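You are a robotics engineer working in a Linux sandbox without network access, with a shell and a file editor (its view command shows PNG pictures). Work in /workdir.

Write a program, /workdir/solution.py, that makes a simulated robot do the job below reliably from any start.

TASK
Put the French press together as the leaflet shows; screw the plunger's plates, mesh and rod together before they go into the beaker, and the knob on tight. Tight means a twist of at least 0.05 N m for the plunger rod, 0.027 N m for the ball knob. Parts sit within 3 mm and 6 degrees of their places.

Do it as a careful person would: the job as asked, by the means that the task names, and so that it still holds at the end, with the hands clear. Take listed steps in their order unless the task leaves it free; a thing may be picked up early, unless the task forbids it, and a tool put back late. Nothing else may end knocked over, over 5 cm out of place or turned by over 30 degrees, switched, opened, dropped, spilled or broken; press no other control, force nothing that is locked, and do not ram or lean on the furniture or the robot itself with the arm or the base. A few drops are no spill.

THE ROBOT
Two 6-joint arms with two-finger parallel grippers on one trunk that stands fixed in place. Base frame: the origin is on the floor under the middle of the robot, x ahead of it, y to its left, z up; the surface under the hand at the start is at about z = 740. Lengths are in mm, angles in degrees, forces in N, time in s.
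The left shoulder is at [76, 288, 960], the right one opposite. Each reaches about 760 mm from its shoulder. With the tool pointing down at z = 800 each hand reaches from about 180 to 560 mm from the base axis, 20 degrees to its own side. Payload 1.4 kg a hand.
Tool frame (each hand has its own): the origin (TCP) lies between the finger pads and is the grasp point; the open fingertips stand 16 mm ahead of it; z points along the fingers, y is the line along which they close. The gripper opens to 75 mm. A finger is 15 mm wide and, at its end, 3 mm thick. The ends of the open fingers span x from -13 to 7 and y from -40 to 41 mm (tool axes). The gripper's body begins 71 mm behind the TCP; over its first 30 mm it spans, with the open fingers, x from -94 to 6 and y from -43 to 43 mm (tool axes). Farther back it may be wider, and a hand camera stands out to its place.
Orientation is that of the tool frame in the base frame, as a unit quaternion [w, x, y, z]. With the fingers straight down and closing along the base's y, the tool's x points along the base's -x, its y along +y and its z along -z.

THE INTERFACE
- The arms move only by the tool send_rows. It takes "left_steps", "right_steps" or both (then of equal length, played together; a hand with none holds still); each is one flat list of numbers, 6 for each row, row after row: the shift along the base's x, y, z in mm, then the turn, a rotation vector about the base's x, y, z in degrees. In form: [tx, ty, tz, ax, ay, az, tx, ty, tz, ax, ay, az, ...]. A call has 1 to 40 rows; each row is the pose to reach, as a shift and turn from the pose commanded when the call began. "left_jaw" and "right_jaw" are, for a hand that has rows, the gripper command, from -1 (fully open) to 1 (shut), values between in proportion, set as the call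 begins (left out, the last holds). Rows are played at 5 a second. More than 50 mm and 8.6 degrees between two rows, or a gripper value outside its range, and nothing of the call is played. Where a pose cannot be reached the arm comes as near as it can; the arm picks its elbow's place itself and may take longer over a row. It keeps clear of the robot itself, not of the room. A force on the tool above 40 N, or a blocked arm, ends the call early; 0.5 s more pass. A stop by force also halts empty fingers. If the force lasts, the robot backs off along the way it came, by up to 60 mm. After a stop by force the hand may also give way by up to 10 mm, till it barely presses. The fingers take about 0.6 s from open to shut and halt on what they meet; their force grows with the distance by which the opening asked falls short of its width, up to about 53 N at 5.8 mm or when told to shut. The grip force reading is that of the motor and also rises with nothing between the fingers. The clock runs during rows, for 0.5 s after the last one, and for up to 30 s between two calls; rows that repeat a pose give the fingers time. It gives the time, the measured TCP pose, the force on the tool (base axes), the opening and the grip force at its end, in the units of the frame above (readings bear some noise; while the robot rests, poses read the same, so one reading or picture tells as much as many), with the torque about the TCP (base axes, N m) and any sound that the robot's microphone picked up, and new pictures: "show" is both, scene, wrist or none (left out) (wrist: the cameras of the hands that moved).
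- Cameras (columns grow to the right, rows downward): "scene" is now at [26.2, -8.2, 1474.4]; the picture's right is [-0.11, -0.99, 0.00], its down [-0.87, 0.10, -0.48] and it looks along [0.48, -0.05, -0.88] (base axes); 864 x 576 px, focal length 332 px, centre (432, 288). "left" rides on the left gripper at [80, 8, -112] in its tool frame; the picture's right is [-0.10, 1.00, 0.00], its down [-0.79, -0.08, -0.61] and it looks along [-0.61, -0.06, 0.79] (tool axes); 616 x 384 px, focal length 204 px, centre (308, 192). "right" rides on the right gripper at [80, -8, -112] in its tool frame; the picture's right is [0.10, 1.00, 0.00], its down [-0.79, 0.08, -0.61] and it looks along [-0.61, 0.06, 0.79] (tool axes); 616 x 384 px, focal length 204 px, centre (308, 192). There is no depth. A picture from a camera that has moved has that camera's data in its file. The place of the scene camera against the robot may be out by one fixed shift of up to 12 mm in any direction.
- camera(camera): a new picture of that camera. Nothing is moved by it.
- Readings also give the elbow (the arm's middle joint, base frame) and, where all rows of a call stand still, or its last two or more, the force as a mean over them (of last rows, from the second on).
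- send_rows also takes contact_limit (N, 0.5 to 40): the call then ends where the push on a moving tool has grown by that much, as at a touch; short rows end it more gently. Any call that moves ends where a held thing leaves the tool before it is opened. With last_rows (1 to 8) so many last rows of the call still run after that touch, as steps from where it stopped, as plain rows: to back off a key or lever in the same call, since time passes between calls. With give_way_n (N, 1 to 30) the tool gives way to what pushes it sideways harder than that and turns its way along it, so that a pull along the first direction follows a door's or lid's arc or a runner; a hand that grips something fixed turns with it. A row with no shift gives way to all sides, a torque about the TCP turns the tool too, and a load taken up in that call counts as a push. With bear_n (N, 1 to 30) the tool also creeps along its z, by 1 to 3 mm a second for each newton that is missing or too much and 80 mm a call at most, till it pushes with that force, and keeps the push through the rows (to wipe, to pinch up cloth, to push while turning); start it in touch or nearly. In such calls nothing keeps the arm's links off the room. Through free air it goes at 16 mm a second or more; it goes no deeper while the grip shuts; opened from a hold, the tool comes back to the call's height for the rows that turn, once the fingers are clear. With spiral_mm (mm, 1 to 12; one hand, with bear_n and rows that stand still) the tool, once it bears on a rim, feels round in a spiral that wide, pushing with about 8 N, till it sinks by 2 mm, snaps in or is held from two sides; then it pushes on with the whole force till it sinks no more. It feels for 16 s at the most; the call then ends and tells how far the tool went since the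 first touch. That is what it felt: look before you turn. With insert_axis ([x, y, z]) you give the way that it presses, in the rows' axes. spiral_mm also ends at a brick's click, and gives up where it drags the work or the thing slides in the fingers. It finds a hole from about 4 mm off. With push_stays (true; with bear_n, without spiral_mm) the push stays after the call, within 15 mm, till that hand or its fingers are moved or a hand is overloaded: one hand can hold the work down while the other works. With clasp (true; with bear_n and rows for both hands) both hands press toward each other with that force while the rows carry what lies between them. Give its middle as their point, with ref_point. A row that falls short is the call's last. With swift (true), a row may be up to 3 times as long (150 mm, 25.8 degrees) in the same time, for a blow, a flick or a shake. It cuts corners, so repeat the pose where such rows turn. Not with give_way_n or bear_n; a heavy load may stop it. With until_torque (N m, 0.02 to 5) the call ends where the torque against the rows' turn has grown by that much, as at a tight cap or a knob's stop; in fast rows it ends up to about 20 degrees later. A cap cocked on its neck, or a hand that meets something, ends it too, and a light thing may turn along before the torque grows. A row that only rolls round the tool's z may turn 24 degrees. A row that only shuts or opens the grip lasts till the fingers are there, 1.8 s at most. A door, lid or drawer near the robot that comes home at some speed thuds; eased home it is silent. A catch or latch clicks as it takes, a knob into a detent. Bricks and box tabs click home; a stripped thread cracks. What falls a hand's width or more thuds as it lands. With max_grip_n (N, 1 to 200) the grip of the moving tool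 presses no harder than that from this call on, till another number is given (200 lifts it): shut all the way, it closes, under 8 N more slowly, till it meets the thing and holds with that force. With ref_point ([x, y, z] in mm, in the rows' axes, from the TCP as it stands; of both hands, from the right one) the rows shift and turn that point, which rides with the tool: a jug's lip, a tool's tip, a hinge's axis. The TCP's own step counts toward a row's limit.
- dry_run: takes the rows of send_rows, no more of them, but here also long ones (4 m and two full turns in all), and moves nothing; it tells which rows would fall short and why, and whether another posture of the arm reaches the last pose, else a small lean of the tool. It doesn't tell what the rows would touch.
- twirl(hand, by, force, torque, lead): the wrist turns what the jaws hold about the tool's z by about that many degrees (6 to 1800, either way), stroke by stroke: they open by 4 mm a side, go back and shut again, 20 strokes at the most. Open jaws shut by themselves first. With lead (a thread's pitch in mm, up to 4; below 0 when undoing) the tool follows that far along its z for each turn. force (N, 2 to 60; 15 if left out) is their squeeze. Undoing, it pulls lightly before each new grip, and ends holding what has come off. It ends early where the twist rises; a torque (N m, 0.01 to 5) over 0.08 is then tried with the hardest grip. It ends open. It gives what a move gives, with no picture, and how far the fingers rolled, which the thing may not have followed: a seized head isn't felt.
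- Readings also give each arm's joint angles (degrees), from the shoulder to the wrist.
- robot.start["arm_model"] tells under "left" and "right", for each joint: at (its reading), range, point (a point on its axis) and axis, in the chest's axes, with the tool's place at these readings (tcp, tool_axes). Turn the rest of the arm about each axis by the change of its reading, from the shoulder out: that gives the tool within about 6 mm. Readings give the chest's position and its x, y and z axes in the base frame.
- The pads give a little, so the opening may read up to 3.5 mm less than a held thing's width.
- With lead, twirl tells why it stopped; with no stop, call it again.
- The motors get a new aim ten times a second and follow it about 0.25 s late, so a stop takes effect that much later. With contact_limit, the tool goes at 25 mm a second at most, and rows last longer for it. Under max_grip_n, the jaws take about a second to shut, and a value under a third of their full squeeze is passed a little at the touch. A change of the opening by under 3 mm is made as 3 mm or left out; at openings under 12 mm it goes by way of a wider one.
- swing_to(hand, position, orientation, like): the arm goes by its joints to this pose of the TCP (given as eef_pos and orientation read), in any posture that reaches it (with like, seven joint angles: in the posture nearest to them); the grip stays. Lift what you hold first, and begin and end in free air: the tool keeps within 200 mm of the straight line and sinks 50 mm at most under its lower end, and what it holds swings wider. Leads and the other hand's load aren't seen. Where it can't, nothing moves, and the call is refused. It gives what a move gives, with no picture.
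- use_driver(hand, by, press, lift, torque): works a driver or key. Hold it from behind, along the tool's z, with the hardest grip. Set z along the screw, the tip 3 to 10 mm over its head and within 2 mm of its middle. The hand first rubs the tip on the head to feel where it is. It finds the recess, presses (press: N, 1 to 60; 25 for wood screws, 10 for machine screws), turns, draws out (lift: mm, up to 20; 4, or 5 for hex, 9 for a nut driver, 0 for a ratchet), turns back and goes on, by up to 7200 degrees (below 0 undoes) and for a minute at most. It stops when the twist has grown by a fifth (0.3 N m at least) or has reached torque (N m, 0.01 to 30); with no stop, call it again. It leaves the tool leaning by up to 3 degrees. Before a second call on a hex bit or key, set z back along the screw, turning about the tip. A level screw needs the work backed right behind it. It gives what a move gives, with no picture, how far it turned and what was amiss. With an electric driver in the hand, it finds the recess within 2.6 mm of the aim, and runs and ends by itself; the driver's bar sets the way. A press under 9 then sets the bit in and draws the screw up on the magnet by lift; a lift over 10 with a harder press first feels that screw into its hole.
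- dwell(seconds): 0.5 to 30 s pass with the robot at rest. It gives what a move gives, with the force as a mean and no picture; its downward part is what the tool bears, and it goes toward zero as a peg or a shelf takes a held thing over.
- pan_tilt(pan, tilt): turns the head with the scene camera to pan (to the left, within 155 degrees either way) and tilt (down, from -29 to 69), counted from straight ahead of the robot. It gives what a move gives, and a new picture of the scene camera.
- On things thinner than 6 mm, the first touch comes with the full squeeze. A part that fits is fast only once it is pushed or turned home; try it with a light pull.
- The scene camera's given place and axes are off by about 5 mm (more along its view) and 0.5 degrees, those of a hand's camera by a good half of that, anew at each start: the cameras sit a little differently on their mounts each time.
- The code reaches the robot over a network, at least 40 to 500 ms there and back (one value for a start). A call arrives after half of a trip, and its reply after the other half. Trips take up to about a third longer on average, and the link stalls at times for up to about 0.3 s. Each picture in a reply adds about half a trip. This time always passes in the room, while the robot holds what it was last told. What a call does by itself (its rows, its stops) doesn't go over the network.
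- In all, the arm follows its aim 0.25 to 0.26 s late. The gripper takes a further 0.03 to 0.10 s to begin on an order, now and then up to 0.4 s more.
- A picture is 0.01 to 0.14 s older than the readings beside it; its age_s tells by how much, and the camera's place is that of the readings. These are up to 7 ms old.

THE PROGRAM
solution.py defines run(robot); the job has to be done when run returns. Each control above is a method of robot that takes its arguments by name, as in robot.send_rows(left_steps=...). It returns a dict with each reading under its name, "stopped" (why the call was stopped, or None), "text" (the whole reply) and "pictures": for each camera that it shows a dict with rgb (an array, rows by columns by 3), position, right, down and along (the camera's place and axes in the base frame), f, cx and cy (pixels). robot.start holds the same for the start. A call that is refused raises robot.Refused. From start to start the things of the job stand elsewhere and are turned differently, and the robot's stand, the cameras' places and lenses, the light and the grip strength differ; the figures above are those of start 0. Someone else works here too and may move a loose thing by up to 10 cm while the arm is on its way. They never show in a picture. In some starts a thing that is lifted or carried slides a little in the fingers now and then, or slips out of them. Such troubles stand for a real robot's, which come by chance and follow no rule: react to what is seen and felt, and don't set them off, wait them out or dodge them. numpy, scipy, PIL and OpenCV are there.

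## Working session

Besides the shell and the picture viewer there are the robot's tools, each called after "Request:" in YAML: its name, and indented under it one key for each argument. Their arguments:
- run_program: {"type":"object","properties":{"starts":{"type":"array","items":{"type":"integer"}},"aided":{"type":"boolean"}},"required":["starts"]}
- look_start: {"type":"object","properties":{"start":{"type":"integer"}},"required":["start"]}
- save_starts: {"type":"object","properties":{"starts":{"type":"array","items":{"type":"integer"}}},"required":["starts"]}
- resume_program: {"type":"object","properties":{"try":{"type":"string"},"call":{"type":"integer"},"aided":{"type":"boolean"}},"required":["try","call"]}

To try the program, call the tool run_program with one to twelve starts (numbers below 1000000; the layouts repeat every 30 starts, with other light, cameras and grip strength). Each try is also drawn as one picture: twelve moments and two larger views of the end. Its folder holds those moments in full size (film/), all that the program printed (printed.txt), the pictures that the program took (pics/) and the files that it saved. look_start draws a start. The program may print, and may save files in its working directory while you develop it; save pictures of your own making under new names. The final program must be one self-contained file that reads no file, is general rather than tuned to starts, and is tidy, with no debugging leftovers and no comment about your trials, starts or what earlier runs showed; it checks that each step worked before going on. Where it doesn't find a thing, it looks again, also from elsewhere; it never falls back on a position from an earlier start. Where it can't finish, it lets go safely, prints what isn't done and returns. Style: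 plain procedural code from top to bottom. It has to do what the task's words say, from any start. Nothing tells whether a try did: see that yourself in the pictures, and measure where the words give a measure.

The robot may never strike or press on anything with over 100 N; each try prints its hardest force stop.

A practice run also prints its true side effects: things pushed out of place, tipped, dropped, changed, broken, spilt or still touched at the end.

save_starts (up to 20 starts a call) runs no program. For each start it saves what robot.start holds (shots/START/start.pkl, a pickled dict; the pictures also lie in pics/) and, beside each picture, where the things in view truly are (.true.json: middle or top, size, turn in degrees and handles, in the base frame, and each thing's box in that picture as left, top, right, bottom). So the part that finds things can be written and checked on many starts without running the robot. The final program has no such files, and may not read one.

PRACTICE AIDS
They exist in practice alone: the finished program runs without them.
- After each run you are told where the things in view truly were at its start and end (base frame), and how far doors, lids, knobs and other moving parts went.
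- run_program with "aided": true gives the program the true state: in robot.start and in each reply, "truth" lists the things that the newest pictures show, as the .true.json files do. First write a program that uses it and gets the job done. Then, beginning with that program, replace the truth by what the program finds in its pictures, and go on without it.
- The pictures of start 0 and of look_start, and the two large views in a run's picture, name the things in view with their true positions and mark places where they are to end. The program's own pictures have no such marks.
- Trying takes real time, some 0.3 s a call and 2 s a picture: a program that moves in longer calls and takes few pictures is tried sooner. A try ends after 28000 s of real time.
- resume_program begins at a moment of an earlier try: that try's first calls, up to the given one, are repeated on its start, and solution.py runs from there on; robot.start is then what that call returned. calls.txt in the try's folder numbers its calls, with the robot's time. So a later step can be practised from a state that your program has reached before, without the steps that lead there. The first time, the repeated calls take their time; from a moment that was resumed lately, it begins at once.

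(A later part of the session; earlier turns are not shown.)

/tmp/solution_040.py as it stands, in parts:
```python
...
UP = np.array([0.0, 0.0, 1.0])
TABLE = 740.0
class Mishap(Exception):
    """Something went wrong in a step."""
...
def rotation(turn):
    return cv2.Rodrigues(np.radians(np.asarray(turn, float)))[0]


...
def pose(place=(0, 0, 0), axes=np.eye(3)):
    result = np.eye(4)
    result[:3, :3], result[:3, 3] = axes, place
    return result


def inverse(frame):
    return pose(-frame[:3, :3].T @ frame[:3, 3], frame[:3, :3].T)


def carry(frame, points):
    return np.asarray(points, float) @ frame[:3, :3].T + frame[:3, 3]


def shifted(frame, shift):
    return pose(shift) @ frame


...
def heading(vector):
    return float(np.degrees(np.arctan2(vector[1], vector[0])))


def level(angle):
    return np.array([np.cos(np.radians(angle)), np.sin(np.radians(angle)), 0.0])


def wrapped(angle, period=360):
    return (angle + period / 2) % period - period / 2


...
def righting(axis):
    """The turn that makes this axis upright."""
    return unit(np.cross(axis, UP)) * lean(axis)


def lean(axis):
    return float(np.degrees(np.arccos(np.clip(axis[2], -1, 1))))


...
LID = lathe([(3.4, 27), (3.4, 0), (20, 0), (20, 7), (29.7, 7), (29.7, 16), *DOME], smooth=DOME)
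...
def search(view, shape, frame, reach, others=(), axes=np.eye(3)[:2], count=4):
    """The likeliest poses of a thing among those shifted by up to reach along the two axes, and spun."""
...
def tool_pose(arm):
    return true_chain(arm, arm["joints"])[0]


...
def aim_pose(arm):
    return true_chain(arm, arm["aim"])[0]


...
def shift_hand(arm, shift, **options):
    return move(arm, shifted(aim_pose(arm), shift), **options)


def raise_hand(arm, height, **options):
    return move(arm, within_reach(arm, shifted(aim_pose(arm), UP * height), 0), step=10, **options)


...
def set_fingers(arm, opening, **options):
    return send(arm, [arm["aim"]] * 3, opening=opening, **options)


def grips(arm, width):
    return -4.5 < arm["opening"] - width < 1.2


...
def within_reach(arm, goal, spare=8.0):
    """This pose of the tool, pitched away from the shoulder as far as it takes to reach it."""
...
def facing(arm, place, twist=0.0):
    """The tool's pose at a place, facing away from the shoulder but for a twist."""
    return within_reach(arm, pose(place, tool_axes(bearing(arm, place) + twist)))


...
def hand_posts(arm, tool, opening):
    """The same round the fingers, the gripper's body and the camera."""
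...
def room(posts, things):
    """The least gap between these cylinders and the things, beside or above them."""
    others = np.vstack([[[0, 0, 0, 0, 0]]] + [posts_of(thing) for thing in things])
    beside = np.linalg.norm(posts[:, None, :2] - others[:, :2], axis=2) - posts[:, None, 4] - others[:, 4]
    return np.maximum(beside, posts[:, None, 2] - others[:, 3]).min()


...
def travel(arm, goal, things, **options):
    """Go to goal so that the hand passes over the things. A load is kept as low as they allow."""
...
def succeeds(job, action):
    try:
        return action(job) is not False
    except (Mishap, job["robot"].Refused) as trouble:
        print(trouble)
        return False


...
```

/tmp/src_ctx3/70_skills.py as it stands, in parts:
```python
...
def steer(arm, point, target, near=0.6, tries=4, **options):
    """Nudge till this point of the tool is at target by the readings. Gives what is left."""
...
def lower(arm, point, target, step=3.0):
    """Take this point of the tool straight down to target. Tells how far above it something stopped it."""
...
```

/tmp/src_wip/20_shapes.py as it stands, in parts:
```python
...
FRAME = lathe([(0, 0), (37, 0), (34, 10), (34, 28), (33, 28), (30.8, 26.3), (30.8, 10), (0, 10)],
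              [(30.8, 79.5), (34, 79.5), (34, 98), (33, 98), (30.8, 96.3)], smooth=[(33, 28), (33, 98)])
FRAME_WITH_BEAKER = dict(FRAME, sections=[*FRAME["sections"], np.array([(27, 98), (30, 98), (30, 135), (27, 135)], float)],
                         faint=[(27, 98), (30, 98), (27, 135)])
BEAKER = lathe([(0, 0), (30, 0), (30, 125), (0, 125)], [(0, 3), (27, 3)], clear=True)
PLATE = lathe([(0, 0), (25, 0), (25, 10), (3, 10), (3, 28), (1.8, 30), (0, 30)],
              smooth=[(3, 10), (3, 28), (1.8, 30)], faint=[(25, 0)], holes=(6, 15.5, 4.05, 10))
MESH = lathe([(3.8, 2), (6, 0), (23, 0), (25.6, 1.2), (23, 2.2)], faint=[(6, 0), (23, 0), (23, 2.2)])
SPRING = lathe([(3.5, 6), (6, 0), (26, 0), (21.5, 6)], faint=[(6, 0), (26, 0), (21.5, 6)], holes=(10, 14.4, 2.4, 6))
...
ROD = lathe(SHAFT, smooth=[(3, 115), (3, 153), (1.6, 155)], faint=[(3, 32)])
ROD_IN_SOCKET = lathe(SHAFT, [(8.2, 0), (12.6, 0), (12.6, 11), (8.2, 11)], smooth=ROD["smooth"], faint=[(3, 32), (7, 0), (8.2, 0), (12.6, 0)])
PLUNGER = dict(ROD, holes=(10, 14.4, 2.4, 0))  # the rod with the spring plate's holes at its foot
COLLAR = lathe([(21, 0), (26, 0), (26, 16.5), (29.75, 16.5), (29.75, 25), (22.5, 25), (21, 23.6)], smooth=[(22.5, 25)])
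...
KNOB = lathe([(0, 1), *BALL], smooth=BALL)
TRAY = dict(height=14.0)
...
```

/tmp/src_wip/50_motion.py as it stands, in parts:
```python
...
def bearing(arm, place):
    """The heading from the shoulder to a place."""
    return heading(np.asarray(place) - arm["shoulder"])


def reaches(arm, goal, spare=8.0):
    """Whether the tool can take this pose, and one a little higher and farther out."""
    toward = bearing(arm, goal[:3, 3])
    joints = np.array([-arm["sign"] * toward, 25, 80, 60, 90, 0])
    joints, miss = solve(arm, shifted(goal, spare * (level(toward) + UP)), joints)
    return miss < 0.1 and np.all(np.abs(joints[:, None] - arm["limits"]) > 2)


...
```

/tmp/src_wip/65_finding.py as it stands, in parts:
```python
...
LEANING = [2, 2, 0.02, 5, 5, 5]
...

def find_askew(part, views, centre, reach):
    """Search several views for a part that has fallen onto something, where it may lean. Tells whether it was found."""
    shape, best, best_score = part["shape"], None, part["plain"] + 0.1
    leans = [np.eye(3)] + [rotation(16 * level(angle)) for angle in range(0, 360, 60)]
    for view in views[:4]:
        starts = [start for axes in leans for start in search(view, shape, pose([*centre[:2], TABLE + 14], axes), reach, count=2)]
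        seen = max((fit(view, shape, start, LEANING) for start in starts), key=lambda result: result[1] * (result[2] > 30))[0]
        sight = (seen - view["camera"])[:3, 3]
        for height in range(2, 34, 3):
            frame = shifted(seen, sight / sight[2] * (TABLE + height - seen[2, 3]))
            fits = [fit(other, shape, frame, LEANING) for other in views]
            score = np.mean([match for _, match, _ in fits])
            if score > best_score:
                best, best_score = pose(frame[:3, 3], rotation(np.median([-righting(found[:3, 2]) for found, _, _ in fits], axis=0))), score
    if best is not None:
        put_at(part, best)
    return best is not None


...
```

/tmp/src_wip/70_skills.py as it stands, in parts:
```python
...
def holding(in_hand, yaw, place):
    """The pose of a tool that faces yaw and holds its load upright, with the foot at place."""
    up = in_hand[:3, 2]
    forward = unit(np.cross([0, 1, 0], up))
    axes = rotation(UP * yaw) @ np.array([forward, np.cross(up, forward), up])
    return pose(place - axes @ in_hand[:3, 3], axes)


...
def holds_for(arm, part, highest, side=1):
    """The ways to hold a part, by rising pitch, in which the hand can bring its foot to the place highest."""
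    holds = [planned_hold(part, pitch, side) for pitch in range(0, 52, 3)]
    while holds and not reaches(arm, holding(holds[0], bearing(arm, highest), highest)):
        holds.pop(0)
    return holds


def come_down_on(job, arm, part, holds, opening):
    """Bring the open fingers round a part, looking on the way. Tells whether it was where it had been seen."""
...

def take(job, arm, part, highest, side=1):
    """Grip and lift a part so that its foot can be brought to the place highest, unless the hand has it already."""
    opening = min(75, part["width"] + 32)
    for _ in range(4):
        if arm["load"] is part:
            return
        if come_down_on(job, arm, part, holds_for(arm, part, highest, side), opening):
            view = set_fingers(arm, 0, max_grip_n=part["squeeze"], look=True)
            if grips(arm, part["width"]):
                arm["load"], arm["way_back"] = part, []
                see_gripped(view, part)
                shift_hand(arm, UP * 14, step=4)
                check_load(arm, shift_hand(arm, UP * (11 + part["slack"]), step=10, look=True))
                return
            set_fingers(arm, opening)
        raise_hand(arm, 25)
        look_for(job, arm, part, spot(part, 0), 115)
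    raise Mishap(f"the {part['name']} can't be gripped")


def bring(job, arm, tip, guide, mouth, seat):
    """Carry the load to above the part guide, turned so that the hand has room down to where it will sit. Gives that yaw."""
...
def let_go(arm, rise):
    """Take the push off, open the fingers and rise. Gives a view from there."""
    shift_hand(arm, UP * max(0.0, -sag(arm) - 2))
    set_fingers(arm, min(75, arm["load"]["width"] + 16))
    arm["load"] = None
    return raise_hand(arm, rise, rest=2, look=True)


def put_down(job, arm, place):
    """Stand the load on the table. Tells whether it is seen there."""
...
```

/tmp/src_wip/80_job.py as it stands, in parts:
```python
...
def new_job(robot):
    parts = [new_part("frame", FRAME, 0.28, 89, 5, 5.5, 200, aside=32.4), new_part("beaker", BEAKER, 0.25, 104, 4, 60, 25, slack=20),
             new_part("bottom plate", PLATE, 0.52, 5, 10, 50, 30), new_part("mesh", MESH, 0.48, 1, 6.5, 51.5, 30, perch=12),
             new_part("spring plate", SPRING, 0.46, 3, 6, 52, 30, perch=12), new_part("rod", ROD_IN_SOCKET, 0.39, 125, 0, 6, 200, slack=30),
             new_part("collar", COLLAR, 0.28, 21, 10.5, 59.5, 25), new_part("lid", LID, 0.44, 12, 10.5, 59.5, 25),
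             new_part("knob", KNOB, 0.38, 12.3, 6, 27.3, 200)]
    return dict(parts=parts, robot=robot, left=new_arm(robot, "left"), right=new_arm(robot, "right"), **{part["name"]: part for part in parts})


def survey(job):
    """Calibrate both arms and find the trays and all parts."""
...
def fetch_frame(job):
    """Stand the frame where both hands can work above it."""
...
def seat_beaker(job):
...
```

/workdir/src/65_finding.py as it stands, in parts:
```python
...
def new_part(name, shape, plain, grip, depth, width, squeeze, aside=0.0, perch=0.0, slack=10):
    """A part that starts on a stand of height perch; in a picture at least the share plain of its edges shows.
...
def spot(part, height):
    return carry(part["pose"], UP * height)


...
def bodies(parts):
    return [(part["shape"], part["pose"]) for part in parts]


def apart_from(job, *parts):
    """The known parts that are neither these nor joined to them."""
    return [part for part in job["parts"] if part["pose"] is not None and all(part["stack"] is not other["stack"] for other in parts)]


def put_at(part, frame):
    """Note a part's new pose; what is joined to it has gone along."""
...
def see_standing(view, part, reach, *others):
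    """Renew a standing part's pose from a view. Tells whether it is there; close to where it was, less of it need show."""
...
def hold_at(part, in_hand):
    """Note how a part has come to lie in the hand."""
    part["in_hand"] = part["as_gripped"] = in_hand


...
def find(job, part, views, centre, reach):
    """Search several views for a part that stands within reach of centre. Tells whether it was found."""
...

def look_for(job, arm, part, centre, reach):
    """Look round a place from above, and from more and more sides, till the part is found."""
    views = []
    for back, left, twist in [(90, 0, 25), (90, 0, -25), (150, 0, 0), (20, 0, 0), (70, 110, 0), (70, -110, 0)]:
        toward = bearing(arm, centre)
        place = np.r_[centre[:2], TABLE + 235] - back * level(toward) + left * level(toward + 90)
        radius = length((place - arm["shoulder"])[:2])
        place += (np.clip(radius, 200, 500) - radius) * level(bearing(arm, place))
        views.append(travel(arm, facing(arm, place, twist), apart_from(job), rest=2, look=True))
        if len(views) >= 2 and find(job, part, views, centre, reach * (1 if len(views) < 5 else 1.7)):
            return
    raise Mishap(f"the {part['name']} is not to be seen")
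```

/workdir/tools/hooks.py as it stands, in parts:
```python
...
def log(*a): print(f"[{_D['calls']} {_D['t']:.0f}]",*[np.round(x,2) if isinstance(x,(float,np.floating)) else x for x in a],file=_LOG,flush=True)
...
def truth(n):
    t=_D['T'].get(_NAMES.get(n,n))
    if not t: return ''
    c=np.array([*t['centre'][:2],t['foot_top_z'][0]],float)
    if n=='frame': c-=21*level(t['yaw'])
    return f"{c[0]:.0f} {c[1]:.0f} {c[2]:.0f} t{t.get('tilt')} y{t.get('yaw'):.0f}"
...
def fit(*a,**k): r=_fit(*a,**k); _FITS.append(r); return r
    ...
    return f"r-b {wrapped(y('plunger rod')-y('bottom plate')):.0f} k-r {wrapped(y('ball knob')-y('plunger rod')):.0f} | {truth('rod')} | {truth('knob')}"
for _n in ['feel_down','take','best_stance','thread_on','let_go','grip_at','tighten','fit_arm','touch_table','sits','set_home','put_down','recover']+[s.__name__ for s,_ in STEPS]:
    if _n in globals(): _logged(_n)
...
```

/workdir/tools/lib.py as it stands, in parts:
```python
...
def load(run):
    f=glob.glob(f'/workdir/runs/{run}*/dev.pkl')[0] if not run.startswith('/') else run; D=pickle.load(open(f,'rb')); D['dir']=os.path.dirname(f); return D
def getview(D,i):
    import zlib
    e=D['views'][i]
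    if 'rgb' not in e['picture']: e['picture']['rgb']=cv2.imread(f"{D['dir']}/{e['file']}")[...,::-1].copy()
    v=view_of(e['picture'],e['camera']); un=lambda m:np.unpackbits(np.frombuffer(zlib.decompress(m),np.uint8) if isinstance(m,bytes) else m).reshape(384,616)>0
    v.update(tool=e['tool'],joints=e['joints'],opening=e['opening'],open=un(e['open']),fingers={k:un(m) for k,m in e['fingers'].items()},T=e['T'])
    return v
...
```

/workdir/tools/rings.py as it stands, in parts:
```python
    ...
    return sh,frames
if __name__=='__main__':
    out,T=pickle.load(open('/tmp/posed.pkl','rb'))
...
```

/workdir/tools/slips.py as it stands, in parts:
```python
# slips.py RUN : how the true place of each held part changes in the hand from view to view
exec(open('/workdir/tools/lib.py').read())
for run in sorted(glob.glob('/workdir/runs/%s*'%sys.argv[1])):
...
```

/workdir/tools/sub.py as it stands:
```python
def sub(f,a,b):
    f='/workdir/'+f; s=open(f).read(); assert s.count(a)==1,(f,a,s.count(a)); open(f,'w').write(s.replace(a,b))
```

```bash
cd /workdir && cp /tmp/src_wip/65_finding.py src/65_finding.py && python3 - <<'E'
exec(open('tools/sub.py').read())
s=open('src/65_finding.py').read()
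a=s.index('def find_askew'); b=s.index('def look_for')
s=s[:a]+'''def find_askew(job, part, views, centre, reach):
    """Search several views for a part that has fallen onto something, where it may lean. Tells whether it was found."""
    shape, others = part["shape"], bodies(apart_from(job, part))
    leans = [rotation(tilt * level(angle)) for tilt, apart in [(0, 360), (18, 60), (36, 36), (54, 24)] for angle in range(0, 360, apart)]
    best, best_score = None, part["plain"] + 0.1
    for view in views[:4]:
        starts = [start for axes in leans for start in search(view, shape, pose([*centre[:2], TABLE + 18], axes), reach, count=2)]
        seen = max((fit(view, shape, start, LEANING) for start in starts), key=lambda result: result[1] * (result[2] > 30))[0]
        sight = (seen - view["camera"])[:3, 3]
        for height in range(2, 40, 3):
            frame = shifted(seen, sight / sight[2] * (TABLE + height - seen[2, 3]))
            frames, matches, _ = zip(*[fit(other, shape, frame, LEANING, others) for other in views])
            if np.mean(matches) > best_score:
                tilt = np.median([-righting(found[:3, 2]) for found in frames], axis=0)
                best, best_score = pose(frame[:3, 3], rotation(tilt)), np.mean(matches)
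    if best is not None:
        put_at(part, best)
    return best is not None


'''+s[b:]
s=s.replace('''    raise Mishap(f"the {part['name']} is not to be seen")''','''    if not (part["name"] in ("collar", "lid") and find_askew(job, part, views, centre, reach)):
        raise Mishap(f"the {part['name']} is not to be seen")''')
open('src/65_finding.py','w').write(s)
sub('src/70_skills.py','''def take(job, arm, part, highest, side=1):''','''def across(arm, part):
    """The pose of a tool whose fingers close on the level diameter of a leaning part."""
    axes = facing(arm, spot(part, part["grip"]) + UP * 40)[:3, :3]
    axes = axes @ rotation(UP * wrapped(heading(part["pose"][:3, 2] @ axes), 180))
    return pose(spot(part, part["grip"]) - axes[:, 2] * part["depth"], axes)


def set_upright(job, arm, part):
    """Lift a part off what it leans on, and let it sink flat at the place where it first stood."""
    if room(hand_posts(arm, across(arm, part), 75), apart_from(job, part)) < -4:
        raise Mishap(f"the {arm['side']} hand can't get at the {part['name']}")
    view = travel(arm, within_reach(arm, shifted(across(arm, part), UP * 45)), apart_from(job), opening=75, rest=2, look=True)
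    if see_standing(view, part, 12):
        shift_hand(arm, across(arm, part)[:3, 3] - tool_pose(arm)[:3, 3], step=8)
        steer(arm, np.zeros(3), across(arm, part)[:3, 3], 1.5)
        set_fingers(arm, 0, max_grip_n=part["squeeze"])
        if grips(arm, part["width"]):
            arm["load"], arm["way_back"] = part, []
            hold_at(part, inverse(tool_pose(arm)) @ part["pose"])
            raise_hand(arm, 25)
            travel(arm, within_reach(arm, pose(part["home"] + UP * 55, aim_pose(arm)[:3, :3])), apart_from(job))
            lower(arm, part["in_hand"][:3, 3], part["home"] - UP * 10, 4, 4)
            put_at(part, pose(part["home"]))
            let_go(arm, 0)
    set_fingers(arm, 75)


def take(job, arm, part, highest, side=1):''')
sub('src/70_skills.py','''        if come_down_on(job, arm, part, holds_for(arm, part, highest, side), opening):''','''        if lean(part["pose"][:3, 2]) > 4:
            set_upright(job, arm, part)
        elif come_down_on(job, arm, part, holds_for(arm, part, highest, side), opening):''')
sub('src/80_job.py','''new_part("lid", LID, 0.44, 12, 10.5, 59.5, 25)''','''new_part("lid", LID, 0.44, 12, 7.5, 59.5, 200)''')
E
cat >> tools/hooks.py <<'E'
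_find_askew=find_askew
def find_askew(job,part,views,*a,**k):
    ok=_find_askew(job,part,views,*a,**k); log('askew',part['name'],ok,[v['id'] for v in views],a,part['pose'][:3,3] if ok else '','lean',lean(part['pose'][:3,2]),heading(part['pose'][:2,2]),'|',truth(part['name'])); return ok
E
sed -i "s/for _n in \['feel_down','take',/for _n in ['set_upright','feel_down','take',/" tools/hooks.py
cat > exp/drops2.py <<'E'
_CUT=[None]
_plain_send=send
def send(arm,path,*a,**k):
    if _CUT[0] is not None and arm['load'] and _CUT[1]:
        if len(path)>=_CUT[0]:
            n=max(1,_CUT[0]); _CUT[0]=None
            _plain_send(arm,path[:n])
            log('DROP at',carry(tool_pose(arm),arm['load']['in_hand'][:3,3]))
            _plain_send(arm,path[n:n+3]+path[n-1:n+3][-1:],opening=75)
            raise Mishap('forced drop')
        _CUT[0]-=len(path)
    return _plain_send(arm,path,*a,**k)
_CUT.append(False)
def run(robot):
    job=new_job(robot); survey(job); fetch_frame(job); seat_beaker(job)
    rng=np.random.default_rng(int(abs(robot.start['left_eef_pos'][0])*100))
    F=job['frame']; arm=job['right']
    for name,mouth,seat in [('lid',186,136),('lid',186,136),('collar',186,118),('lid',186,136)]:
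        part=job[name]; job['errand']=None
        try:
            _CUT[:]=[int(rng.integers(3,8)),False]
            take(job,arm,part,spot(F,mouth+15)); _CUT[1]=True
            bring(job,arm,0,F,mouth,seat)
        except Mishap as e: log('EXC',e)
        _CUT[:]=[None,False]
        ok=False
        for k in range(2):
            succeeds(job,recover)
            log('OUT',name,'|',truth(name),'| knob',truth('knob'))
            if succeeds(job,lambda job:take(job,arm,part,spot(F,mouth+15))):
                ok=succeeds(job,lambda job:put_down(job,arm,part['home'])); break
        log('RESULT',name,ok,'|',truth(name),'| knob',truth('knob'))
        if not ok: break
E
python3 tools/build.py exp/drops2.py tools/hooks.py; python3 tools/names.py | grep -v unused
```

```text
undefined STATE in restore
undefined STATE_CALL in restore
```

Request:
run_program:
  starts: [174,166,167,171,176,169]
  aided: true

```text
start 174: the program ran to its end; ended at 289 s after 152 calls; force stops 0; side effects: none; picture: runs/041_start174/film.png
truly, at the start (base frame, mm): copper frame middle [474.0, 27.0, 789.0], turned -151.0 degrees; glass beaker middle [555.0, -303.0, 806.0], turned -86.0 degrees; bottom plate middle [455.0, 290.0, 759.0], turned -90.0 degrees; mesh disc middle [545.0, 290.0, 757.0], turned -90.0 degrees; spring plate middle [545.0, 200.0, 759.0], turned -90.0 degrees; strainer collar middle [548.0, -208.0, 756.0], turned -86.0 degrees; copper lid middle [459.0, -311.0, 757.0], turned -86.0 degrees; plunger rod middle [455.0, 200.0, 821.0], turned -90.0 degrees; ball knob middle [452.0, -215.0, 757.0], turned -86.0 degrees; red napkin middle [461.0, -576.0, 756.0], its own corners [[426.0, -549.0, 741.0], [473.0, -497.0, 752.0],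 [559.0, -544.0, 766.0], [399.0, -671.0, 741.0]], 32% lying open; blue tray middle [500.0, 245.0, 752.0], turned -90.0 degrees; teal tray middle [503.0, -259.0, 747.0], turned -86.0 degrees
truly, at the end (base frame, mm): copper frame middle [334.0, -23.0, 789.0], turned -172.0 degrees; glass beaker middle [353.0, -20.0, 812.0], turned -38.0 degrees; bottom plate middle [455.0, 290.0, 759.0], turned -90.0 degrees; mesh disc middle [545.0, 290.0, 757.0], turned -90.0 degrees; spring plate middle [545.0, 200.0, 759.0], turned -90.0 degrees; strainer collar middle [548.0, -208.0, 756.0], turned -86.0 degrees; copper lid middle [455.0, -307.0, 757.0], turned -78.0 degrees; plunger rod middle [455.0, 200.0, 821.0], turned -90.0 degrees; ball knob middle [452.0, -215.0, 757.0], turned -86.0 degrees; teal tray middle [503.0, -259.0, 747.0], turned -86.0 degrees; red napkin middle [461.0, -576.0, 756.0], its own corners [[426.0, -549.0, 741.0], [473.0, -497.0, 752.0], [559.0, -544.0, 766.0], [399.0, -671.0, 741.0]], 32% lying open; blue tray middle [500.0, 245.0, 752.0], turned -90.0 degrees
the right arm was stopped: stopped in row 4 (right hand): the held thing left the tool; the commanded pose is now the measured one

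start 166: the program ran to its end; ended at 372 s after 161 calls; force stops 0; side effects: none; picture: runs/041_start166/film.png
truly, at the start (base frame, mm): copper frame middle [568.0, 74.0, 789.0], turned 113.0 degrees; glass beaker middle [569.0, -238.0, 806.0], turned -92.0 degrees; bottom plate middle [475.0, 342.0, 759.0], turned -92.0 degrees; mesh disc middle [565.0, 339.0, 757.0], turned -92.0 degrees; spring plate middle [562.0, 249.0, 759.0], turned -92.0 degrees; strainer collar middle [572.0, -143.0, 756.0], turned -92.0 degrees; copper lid middle [473.0, -235.0, 757.0], turned -92.0 degrees; plunger rod middle [472.0, 252.0, 821.0], turned -92.0 degrees; ball knob middle [476.0, -140.0, 757.0], turned -92.0 degrees; red napkin middle [461.0, -526.0, 756.0], its own corners [[426.0, -499.0, 741.0], [473.0, -447.0, 752.0], [559.0, -495.0, 766.0], [399.0, -622.0, 741.0]], 32% lying open; blue tray middle [519.0, 295.0, 752.0], turned -92.0 degrees; teal tray middle [522.0, -189.0, 747.0], turned -92.0 degrees
truly, at the end (base frame, mm): copper frame middle [340.0, -3.0, 789.0], turned 94.0 degrees; glass beaker middle [341.0, -24.0, 812.0], turned -54.0 degrees; bottom plate middle [475.0, 342.0, 759.0], turned -92.0 degrees; mesh disc middle [565.0, 339.0, 757.0], turned -92.0 degrees; spring plate middle [562.0, 249.0, 759.0], turned -92.0 degrees; strainer collar middle [572.0, -143.0, 756.0], turned -92.0 degrees; copper lid middle [440.0, -180.0, 763.0], turned -94.0 degrees; plunger rod middle [472.0, 252.0, 821.0], turned -92.0 degrees; ball knob middle [476.0, -140.0, 757.0], turned -92.0 degrees; red napkin middle [461.0, -526.0, 756.0], its own corners [[426.0, -499.0, 741.0], [473.0, -447.0, 752.0], [559.0, -495.0, 766.0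], [399.0, -622.0, 741.0]], 32% lying open; blue tray middle [519.0, 295.0, 752.0], turned -92.0 degrees; teal tray middle [522.0, -189.0, 747.0], turned -92.0 degrees
the right hand can't get at [ 440. -178.  744.]
the right hand can't get at [ 440. -178.  744.]

start 167: the program ran to its end; ended at 355 s after 186 calls; force stops 0; side effects: none; picture: runs/041_start167/film.png
truly, at the start (base frame, mm): copper frame middle [489.0, 40.0, 789.0], turned -93.0 degrees; glass beaker middle [525.0, -308.0, 806.0], turned -99.0 degrees; bottom plate middle [353.0, 288.0, 759.0], turned -88.0 degrees; mesh disc middle [443.0, 291.0, 757.0], turned -88.0 degrees; spring plate middle [445.0, 201.0, 759.0], turned -88.0 degrees; strainer collar middle [541.0, -213.0, 756.0], turned -99.0 degrees; copper lid middle [430.0, -292.0, 757.0], turned -99.0 degrees; plunger rod middle [355.0, 198.0, 821.0], turned -88.0 degrees; ball knob middle [446.0, -198.0, 757.0], turned -99.0 degrees; blue tray middle [399.0, 244.0, 752.0], turned -88.0 degrees; teal tray middle [486.0, -253.0, 747.0], turned -99.0 degrees
truly, at the end (base frame, mm): copper frame middle [293.0, -36.0, 789.0], turned -122.0 degrees; glass beaker middle [304.0, -19.0, 812.0], turned -49.0 degrees; bottom plate middle [353.0, 288.0, 759.0], turned -88.0 degrees; mesh disc middle [443.0, 291.0, 757.0], turned -88.0 degrees; spring plate middle [445.0, 201.0, 759.0], turned -88.0 degrees; strainer collar middle [541.0, -213.0, 756.0], turned -99.0 degrees; copper lid middle [410.0, -244.0, 759.0], turned -81.0 degrees; plunger rod middle [355.0, 198.0, 821.0], turned -88.0 degrees; ball knob middle [446.0, -198.0, 757.0], turned -99.0 degrees; red napkin middle [411.0, -576.0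, 756.0], its own corners [[376.0, -549.0, 741.0], [423.0, -497.0, 752.0], [509.0, -545.0, 766.0], [349.0, -672.0, 741.0]], 32% lying open; blue tray middle [399.0, 244.0, 752.0], turned -88.0 degrees; teal tray middle [486.0, -253.0, 747.0], turned -99.0 degrees
the right hand can't get at [ 410. -244.  744.]
the right hand can't get at [ 410. -244.  744.]

start 171: the program ran to its end; ended at 815 s after 336 calls; force stops 0; side effects: none; picture: runs/041_start171/film.png
truly, at the start (base frame, mm): copper frame middle [466.0, -28.0, 789.0], turned 41.0 degrees; glass beaker middle [444.0, -343.0, 806.0], turned -89.0 degrees; bottom plate middle [416.0, 237.0, 759.0], turned -88.0 degrees; mesh disc middle [506.0, 240.0, 757.0], turned -88.0 degrees; spring plate middle [509.0, 150.0, 759.0], turned -88.0 degrees; strainer collar middle [442.0, -247.0, 756.0], turned -89.0 degrees; copper lid middle [348.0, -345.0, 757.0], turned -89.0 degrees; plunger rod middle [419.0, 147.0, 821.0], turned -88.0 degrees; ball knob middle [346.0, -249.0, 757.0], turned -89.0 degrees; teal tray middle [395.0, -296.0, 747.0], turned -89.0 degrees; blue tray middle [463.0, 193.0, 752.0], turned -88.0 degrees
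truly, at the end (base frame, mm): copper frame middle [313.0, -4.0, 789.0], turned 61.0 degrees; glass beaker middle [303.0, -23.0, 812.0], turned -34.0 degrees; bottom plate middle [416.0, 237.0, 759.0], turned -88.0 degrees; mesh disc middle [506.0, 240.0, 757.0], turned -88.0 degrees; spring plate middle [509.0, 150.0, 759.0], turned -88.0 degrees; strainer collar middle [443.0, -249.0, 756.0], turned -91.0 degrees; copper lid middle [349.0, -346.0, 757.0], turned 74.0 degrees; plunger rod middle [419.0, 147.0, 821.0], turned -88.0 degrees; ball knob middle [348.0, -250.0, 757.0], turned -90.0 degrees; teal tray middle [395.0, -296.0, 747.0], turned -89.0 degrees; red napkin middle [411.0, -626.0, 756.0], its own corners [[376.0, -599.0, 741.0], [423.0, -547.0, 752.0], [509.0, -594.0, 766.0], [349.0, -721.0, 741.0]], 32% lying open; blue tray middle [463.0, 193.0, 752.0], turned -88.0 degrees

start 176: the program ran to its end; ended at 479 s after 219 calls; force stops 0; side effects: none; picture: runs/041_start176/film.png
truly, at the start (base frame, mm): copper frame middle [451.0, -78.0, 789.0], turned 68.0 degrees; glass beaker middle [498.0, -353.0, 806.0], turned -90.0 degrees; bottom plate middle [405.0, 240.0, 759.0], turned -90.0 degrees; mesh disc middle [495.0, 240.0, 757.0], turned -90.0 degrees; spring plate middle [495.0, 150.0, 759.0], turned -90.0 degrees; strainer collar middle [498.0, -257.0, 756.0], turned -90.0 degrees; copper lid middle [402.0, -353.0, 757.0], turned -90.0 degrees; plunger rod middle [405.0, 150.0, 821.0], turned -90.0 degrees; ball knob middle [402.0, -257.0, 757.0], turned -90.0 degrees; teal tray middle [450.0, -305.0, 747.0], turned -90.0 degrees; blue tray middle [450.0, 195.0, 752.0], turned -90.0 degrees
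truly, at the end (base frame, mm): copper frame middle [307.0, -4.0, 789.0], turned 92.0 degrees; glass beaker middle [309.0, -25.0, 812.0], turned -34.0 degrees; bottom plate middle [405.0, 240.0, 759.0], turned -90.0 degrees; mesh disc middle [495.0, 240.0, 757.0], turned -90.0 degrees; spring plate middle [495.0, 150.0, 759.0], turned -90.0 degrees; strainer collar middle [501.0, -259.0, 756.0], turned -88.0 degrees; copper lid middle [454.0, -222.0, 762.0], turned -17.0 degrees; plunger rod middle [405.0, 150.0, 821.0], turned -90.0 degrees; ball knob middle [402.0, -257.0, 757.0], turned -90.0 degrees; red napkin middle [411.0, -626.0, 756.0], its own corners [[376.0, -599.0, 741.0], [423.0, -547.0, 752.0], [509.0, -594.0, 766.0], [349.0, -721.0, 741.0]], 32% lying open; teal tray middle [450.0, -305.0, 747.0], turned -90.0 degrees; blue tray middle [450.0, 195.0, 752.0], turned -90.0 degrees
the right hand can't get at the lid
the right hand can't get at the lid

start 169: the program ran to its end; ended at 428 s after 224 calls; force stops 0; side effects: press collar is still touched; picture: runs/041_start169/film.png
truly, at the start (base frame, mm): copper frame middle [510.0, -84.0, 789.0], turned -75.0 degrees; glass beaker middle [575.0, -362.0, 806.0], turned -97.0 degrees; bottom plate middle [455.0, 240.0, 759.0], turned -90.0 degrees; mesh disc middle [545.0, 240.0, 757.0], turned -90.0 degrees; spring plate middle [545.0, 150.0, 759.0], turned -90.0 degrees; strainer collar middle [587.0, -266.0, 756.0], turned -97.0 degrees; copper lid middle [480.0, -350.0, 757.0], turned -97.0 degrees; plunger rod middle [455.0, 150.0, 821.0], turned -90.0 degrees; ball knob middle [492.0, -254.0, 757.0], turned -97.0 degrees; red napkin middle [461.0, -626.0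, 756.0], its own corners [[426.0, -599.0, 741.0], [473.0, -547.0, 752.0], [559.0, -594.0, 766.0], [399.0, -721.0, 741.0]], 32% lying open; blue tray middle [500.0, 195.0, 752.0], turned -90.0 degrees; teal tray middle [533.0, -308.0, 747.0], turned -97.0 degrees
truly, at the end (base frame, mm): copper frame middle [351.0, -44.0, 789.0], turned -63.0 degrees; glass beaker middle [341.0, -26.0, 812.0], turned -47.0 degrees; bottom plate middle [455.0, 240.0, 759.0], turned -90.0 degrees; mesh disc middle [545.0, 240.0, 757.0], turned -90.0 degrees; spring plate middle [545.0, 150.0, 759.0], turned -90.0 degrees; strainer collar middle [500.0, -169.0, 780.0], turned -130.0 degrees; copper lid middle [476.0, -348.0, 757.0], turned -163.0 degrees; plunger rod middle [455.0, 150.0, 821.0], turned -90.0 degrees; ball knob middle [492.0, -254.0, 757.0], turned -97.0 degrees; teal tray middle [533.0, -308.0, 747.0], turned -97.0 degrees; leaflet middle [798.0, -38.0, 873.0], turned -84.0 degrees; blue tray middle [500.0, 195.0, 752.0], turned -90.0 degrees
the right hand can't get at [ 584. -268.  744.]
```

```bash
cd /workdir && for s in 174 166 167 171 176 169; do echo "== $s"; sed -n '/SEAT_BEAKER/,$p' runs/041_start$s/log.txt | grep -E "DROP|OUT|RESULT|askew|find |set_upright|EXC|!!!|stopped" | cut -c1-190; done
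```

```text
== 174
[136 259] DROP at [ 451.3 -289.3  794.2]
[137 261] EXC forced drop
[143 271] find lid True [46, 47] [ 448.2 -290.1  744. ] | 451 -291 744 t0 y-83
[144 275] OUT lid | 451 -291 744 t0 y-83 | knob 452 -215 744 t0 y-86
[152 289]    >> send_rows stopped in row 4 (right hand): the held thing left the tool; the commanded pose is now the measured one ['stopped in row 4 (right hand): the held thing left the too
[152 289] RESULT lid False | 455 -307 744 t0 y-78 | knob 452 -215 744 t0 y-86
== 166
[127 255] DROP at [ 442.7 -172.9  795.5]
[128 256] EXC forced drop
[134 267] find lid False [43, 44]  | 440 -180 740 t21 y-94
[135 270] find lid False [43, 44, 45]  | 440 -180 740 t21 y-94
[136 274] find lid False [43, 44, 45, 46]  | 440 -180 740 t21 y-94
[137 278] find lid True [43, 44, 45, 46, 47] [ 441.  -181.1  744. ] | 440 -180 740 t21 y-94
[138 290] OUT lid | 440 -180 740 t21 y-94 | knob 476 -140 744 t0 y-92
[142 302] find lid False [49, 50]  | 440 -180 740 t21 y-94
[143 306] find lid False [49, 50, 51]  | 440 -180 740 t21 y-94
[144 311] find lid True [49, 50, 51, 52] [ 438.7 -178.9  744. ] | 440 -180 740 t21 y-94
[148 326] find lid False [54, 55]  | 440 -180 740 t21 y-94
[149 330] find lid False [54, 55, 56]  | 440 -180 740 t21 y-94
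[150 336] find lid True [54, 55, 56, 57] [ 438.9 -179.1  744. ] | 440 -180 740 t21 y-94
[154 351] find lid False [59, 60]  | 440 -180 740 t21 y-94
[155 355] find lid False [59, 60, 61]  | 440 -180 740 t21 y-94
[156 360] find lid True [59, 60, 61, 62] [ 440.2 -178.1  744. ] | 440 -180 740 t21 y-94
[161 372] OUT lid | 440 -180 740 t21 y-94 | knob 476 -140 744 t0 y-92
[161 372] RESULT lid False | 440 -180 740 t21 y-94 | knob 476 -140 744 t0 y-92
== 167
[139 278] DROP at [ 410.6 -245.5  794.5]
[140 280] EXC forced drop
[146 290] find lid True [46, 47] [ 408.9 -245.1  744. ] | 410 -245 743 t5 y-96
[147 293] OUT lid | 410 -245 743 t5 y-96 | knob 446 -198 744 t0 y-99
[166 322] RESULT lid True | 427 -293 744 t0 y-89 | knob 446 -198 744 t0 y-99
[174 334] DROP at [ 409.1 -245.5  792.8]
[175 336] EXC forced drop
[181 346] find lid True [60, 61] [ 409.6 -243.7  744. ] | 410 -244 743 t4 y-81
[182 350] OUT lid | 410 -244 743 t4 y-81 | knob 446 -198 744 t0 y-99
[186 355] OUT lid | 410 -244 743 t4 y-81 | knob 446 -198 744 t0 y-99
[186 355] RESULT lid False | 410 -244 743 t4 y-81 | knob 446 -198 744 t0 y-99
== 171
[122 283] DROP at [ 338.7 -244.9  798.3]
[123 285] EXC forced drop
[129 297] find lid False [43, 44]  | 327 -242 730 t56 y-89
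[130 300] find lid False [43, 44, 45]  | 327 -242 730 t56 y-89
[131 303] find lid False [43, 44, 45, 46]  | 327 -242 730 t56 y-89
[132 306] find lid False [43, 44, 45, 46, 47]  | 327 -242 730 t56 y-89
[133 314] find lid False [43, 44, 45, 46, 47, 48]  | 327 -242 730 t56 y-89
[133 314] askew lid True [43, 44, 45, 46, 47, 48] (array([ 337.8, -163.2,  740. ]), 115) [ 335.7 -247.6  766. ] lean 56.54 155.63 | 327 -242 730 t56 y-89
[134 347] OUT lid | 327 -242 730 t56 y-89 | knob 347 -249 744 t0 y-89
[150 376] set_upright lid  
[153 385] find lid True [51, 52] [ 359.7 -349.   744. ] | 360 -350 744 t0 y-75
[171 419] RESULT lid True | 348 -346 744 t0 y-31 | knob 347 -249 744 t0 y-89
[181 437] DROP at [ 339.8 -242.7  797.3]
[182 439] EXC forced drop
[188 452] find lid False [65, 66]  | 326 -248 733 t56 y-35
[189 455] find lid False [65, 66, 67]  | 326 -248 733 t56 y-35
[190 457] find lid False [65, 66, 67, 68]  | 326 -248 733 t56 y-35
[191 461] find lid False [65, 66, 67, 68, 69]  | 326 -248 733 t56 y-35
[192 469] find lid False [65, 66, 67, 68, 69, 70]  | 326 -248 733 t56 y-35
[192 469] askew lid True [65, 66, 67, 68, 69, 70] (array([ 335.4, -163.8,  740. ]), 115) [ 337.5 -249.4  763. ] lean 55.65 174.14 | 326 -248 733 t56 y-35
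[193 502] OUT lid | 326 -248 733 t56 y-35 | knob 347 -250 744 t0 y-90
[212 536] set_upright lid  
[215 544] find lid True [73, 74] [ 360.2 -345.   744. ] | 361 -345 744 t0 y-22
[236 581] RESULT lid True | 349 -346 744 t0 y23 | knob 348 -250 744 t0 y-90
[244 598] DROP at [ 381.8 -127.3  804.2]
[245 600] EXC forced drop
[251 612] find collar True [87, 88] [ 403.3 -111.   740. ] | 402 -111 740 t0 y-69
[252 617] OUT collar | 402 -111 740 t0 y-69 | knob 348 -250 744 t0 y-90
[271 652] RESULT collar True | 443 -249 744 t0 y-91 | knob 348 -250 744 t0 y-90
[281 670] DROP at [ 340.  -246.1  796.7]
[282 672] EXC forced drop
[288 684] find lid False [101, 102]  | 324 -255 733 t50 y39
[289 687] find lid False [101, 102, 103]  | 324 -255 733 t50 y39
[290 690] find lid False [101, 102, 103, 104]  | 324 -255 733 t50 y39
[291 693] find lid False [101, 102, 103, 104, 105]  | 324 -255 733 t50 y39
[292 703] find lid False [101, 102, 103, 104, 105, 106]  | 324 -255 733 t50 y39
[292 703] askew lid True [101, 102, 103, 104, 105, 106] (array([ 336. , -162.1,  740. ]), 115) [ 333.5 -252.6  763. ] lean 50.02 -166.84 | 324 -255 733 t50 y39
[293 736] OUT lid | 324 -255 733 t50 y39 | knob 348 -250 744 t0 y-90
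[312 769] set_upright lid  
[315 777] find lid True [109, 110] [ 360.2 -343.6  744. ] | 361 -344 744 t0 y30
[336 815] RESULT lid True | 349 -346 744 t0 y74 | knob 348 -250 744 t0 y-90
== 176
[140 263] DROP at [ 385.5 -275.4  795.8]
[141 265] EXC forced drop
[147 275] find lid False [46, 47]  | 388 -276 730 t51 y-65
[148 278] find lid False [46, 47, 48]  | 388 -276 730 t51 y-65
[149 282] find lid False [46, 47, 48, 49]  | 388 -276 730 t51 y-65
[150 289] find lid False [46, 47, 48, 49, 50]  | 388 -276 730 t51 y-65
[151 295] find lid False [46, 47, 48, 49, 50, 51]  | 388 -276 730 t51 y-65
[151 295] askew lid True [46, 47, 48, 49, 50, 51] (array([ 366. , -193.9,  740. ]), 115) [ 396.1 -268.1  760. ] lean 52.11 -133.22 | 388 -276 730 t51 y-65
[152 327] OUT lid | 388 -276 730 t51 y-65 | knob 402 -257 744 t0 y-90
[173 358] set_upright lid  
[176 365] find lid True [54, 55] [ 405.5 -347.6  744. ] | 407 -348 744 t0 y-78
[195 392] RESULT lid True | 402 -353 744 t0 y-79 | knob 402 -257 744 t0 y-90
[203 405] DROP at [ 379.7 -249.   798.2]
[204 406] EXC forced drop
[210 416] find lid False [68, 69]  | 454 -222 735 t154 y-17
[211 420] find lid False [68, 69, 70]  | 454 -222 735 t154 y-17
[212 425] find lid False [68, 69, 70, 71]  | 454 -222 735 t154 y-17
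[213 430] find lid False [68, 69, 70, 71, 72]  | 454 -222 735 t154 y-17
[214 442] find lid False [68, 69, 70, 71, 72, 73]  | 454 -222 735 t154 y-17
[214 442] askew lid True [68, 69, 70, 71, 72, 73] (array([ 362.4, -166.1,  740. ]), 115) [ 449.7 -218.6  757. ] lean 26.32 -98.48 | 454 -222 735 t154 y-17
[215 474] OUT lid | 454 -222 735 t154 y-17 | knob 402 -257 744 t0 y-90
[219 478] OUT lid | 454 -222 735 t154 y-17 | knob 402 -257 744 t0 y-90
[219 478] RESULT lid False | 454 -222 735 t154 y-17 | knob 402 -257 744 t0 y-90
== 169
[136 263] DROP at [ 437.1 -222.1  793.9]
[137 264] EXC forced drop
[143 274] find lid False [46, 47]  | 286 -192 740 t0 y-138
[144 277] find lid False [46, 47, 48]  | 286 -192 740 t0 y-138
[145 283] find lid False [46, 47, 48, 49]  | 286 -192 740 t0 y-138
[146 291] find lid True [46, 47, 48, 49, 50] [ 286.4 -192.1  740. ] | 286 -192 740 t0 y-138
[147 303] OUT lid | 286 -192 740 t0 y-138 | knob 492 -254 744 t0 y-97
[165 330] RESULT lid True | 477 -348 744 t0 y-170 | knob 492 -254 744 t0 y-97
[174 343] DROP at [ 464.9 -305.   794.6]
[175 344] EXC forced drop
[181 354] find lid True [63, 64] [ 459.5 -303.5  744. ] | 460 -304 742 t4 y-157
[182 358] OUT lid | 460 -304 742 t4 y-157 | knob 492 -254 744 t0 y-97
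[201 384] RESULT lid True | 476 -348 744 t0 y-163 | knob 492 -254 744 t0 y-97
[209 397] DROP at [ 517.5 -186.5  775.8]
[210 398] EXC forced drop
[216 408] find collar True [77, 78] [ 503.3 -168.8  740. ] | 506 -168 740 t0 y-130
[217 414] OUT collar | 506 -168 740 t0 y-130 | knob 492 -254 744 t0 y-97
[224 428] RESULT collar False | 500 -169 767 t1 y-130 | knob 492 -254 744 t0 y-97
```

```bash
cd /workdir && cat > /tmp/ask.py <<'E'
exec(open('/workdir/tools/lib.py').read())
import re,io,zlib
SHP={'frame':FRAME,'fb':FRAME_WITH_BEAKER,'beaker':BEAKER,'bottom plate':PLATE,'mesh':MESH,'spring plate':SPRING,'rod':ROD,'sock':ROD_IN_SOCKET,'plunger':PLUNGER,'collar':COLLAR,'lid':LID,'knob':KNOB}
def jobat(D,call):
    class U(pickle.Unpickler):
        def persistent_load(s,i): return SHP.get(i)
    return U(io.BytesIO(zlib.decompress(D['snap'][call]))).load()[0]
if __name__=='__main__':
  import inspect
  src=open('/workdir/src/65_finding.py').read()
  exec(src.replace('    if best is not None:\n        put_at(part, best)','    global SC; SC=best_score\n    if best is not None:\n        put_at(part, best)'))
  for run in sorted(glob.glob('/workdir/runs/0[34]*/log.txt')):
    if not re.search(sys.argv[1],run): continue
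    L=[l for l in open(run) if re.search(r'find (lid|collar) True',l)]
    D=load(os.path.dirname(run)+'/dev.pkl')
    for l in L:
        call=int(l[1:].split()[0]); name=l.split('find ')[1].split()[0]; ids=eval(re.search(r'True (\[[\d, ]*\])',l).group(1))
        if ids[0]<14: continue
        job=jobat(D,call); part=job[name]; views=[getview(D,i) for i in ids]; c=spot(part,0)
        find(job,part,views,c,20); s1=SC
        find_askew(job,part,views,c,15); s2=SC
        print(run.split('/')[-2],name,len(ids),'up %.2f askew %.2f'%(s1,s2),spot(part,0),'lean %.0f'%lean(part['pose'][:3,2]),'|',l.split('|')[1].strip())
E
time python3 /tmp/ask.py 041
```

```text
041_start166 lid 5 up 0.47 askew 0.88 [ 433.9 -180.   748. ] lean 21 | 440 -180 740 t21 y-94
041_start166 lid 4 up 0.48 askew 0.88 [ 432.51 -177.14  748.  ] lean 22 | 440 -180 740 t21 y-94
041_start166 lid 4 up 0.49 askew 0.89 [ 434.43 -181.03  748.  ] lean 21 | 440 -180 740 t21 y-94
041_start166 lid 4 up 0.50 askew 0.89 [ 434.51 -180.33  748.  ] lean 21 | 440 -180 740 t21 y-94
041_start167 lid 2 up 0.73 askew 0.80 [ 403.14 -244.11  751.  ] lean 6 | 410 -245 743 t5 y-96
041_start167 lid 2 up 0.75 askew 0.67 [ 402.73 -243.89  754.  ] lean 17 | 410 -244 743 t4 y-81
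041_start169 lid 5 up 0.93 askew 0.74 [ 282.59 -192.49  742.  ] lean 18 | 286 -192 740 t0 y-138
041_start169 lid 2 up 0.74 askew 0.70 [ 454.04 -302.71  754.  ] lean 16 | 460 -304 742 t4 y-157
041_start169 collar 2 up 0.72 askew 0.66 [ 501.8 -168.2  742. ] lean 1 | 506 -168 740 t0 y-130
041_start171 lid 2 up 0.86 askew 0.82 [ 357.68 -349.08  745.  ] lean 1 | 360 -350 744 t0 y-75
041_start171 lid 2 up 0.85 askew 0.64 [ 367.62 -346.53  757.  ] lean 57 | 361 -345 744 t0 y-22
041_start171 collar 2 up 0.72 askew 0.62 [ 413.32 -105.89  745.  ] lean 38 | 402 -111 740 t0 y-69
041_start171 lid 2 up 0.84 askew 0.81 [ 358.37 -343.79  745.  ] lean 1 | 361 -344 744 t0 y30
041_start174 lid 2 up 0.80 askew 0.74 [ 445.93 -289.96  751.  ] lean 12 | 451 -291 744 t0 y-83
041_start176 lid 2 up 0.84 askew 0.83 [ 404.68 -348.56  742.  ] lean 1 | 407 -348 744 t0 y-78
real	2m22.648s
user	2m22.385s
sys	0m0.248s
```

```bash
cd /workdir && cat > /tmp/gap.py <<'E'
__name__='x'; exec(open('/tmp/ask.py').read())
D=load('041_start167'); job=jobat(D,183); arm=job['right']; part=job['lid']; F=job['frame']
holds=holds_for(arm,part,spot(F,201)); print(len(holds),lean(-holds[0][:3,2]),spot(part,0),carry(inverse(job['trays'][0]),spot(part,0)),carry(inverse(job['trays'][0]),spot(job['knob'],0)),bearing(arm,spot(part,0)),heading(job['trays'][0][:2,0]))
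rims=[dict(shape=TRAY,pose=t) for t in job['trays']]
for tw in (-80,-60,-45,-30,-15,0,15,30,45,60,80):
    tool=holding(holds[0],bearing(arm,spot(part,0))+tw,spot(part,0))
    P=np.vstack([hand_posts(arm,tool,75-s) for s in (0,15,30)])
    print(tw,reaches(arm,shifted(tool,UP*60)),'rims %.1f parts %.1f'%(room(P,rims),room(P,apart_from(job,part))),'one opening: %.1f %.1f'%(room(hand_posts(arm,tool,75),rims),room(hand_posts(arm,tool,75),apart_from(job,part))))
E
python3 /tmp/gap.py
```

```text
18 0.0 [ 409.63 -243.72  744.  ] [-3.44 74.7   4.  ] [46.7  48.38  4.  ] 9.128179696075279 80.56176805484849
-80 True rims -8.5 parts 8.8 one opening: 2.4 8.8
-60 True rims -8.5 parts -5.0 one opening: -5.5 -5.0
-45 True rims -8.5 parts -8.4 one opening: -8.5 -8.4
-30 True rims -2.3 parts -8.4 one opening: -2.3 -8.4
-15 True rims 2.9 parts -3.7 one opening: 2.9 -3.7
0 True rims -6.9 parts 7.4 one opening: -6.9 7.5
15 True rims -8.5 parts 16.0 one opening: -8.5 16.6
30 True rims -8.5 parts 16.6 one opening: -2.3 23.6
45 True rims -8.5 parts 23.6 one opening: 3.1 23.6
60 True rims -8.5 parts 16.6 one opening: 6.0 22.4
80 True rims -8.5 parts 12.1 one opening: 5.5 13.3
```

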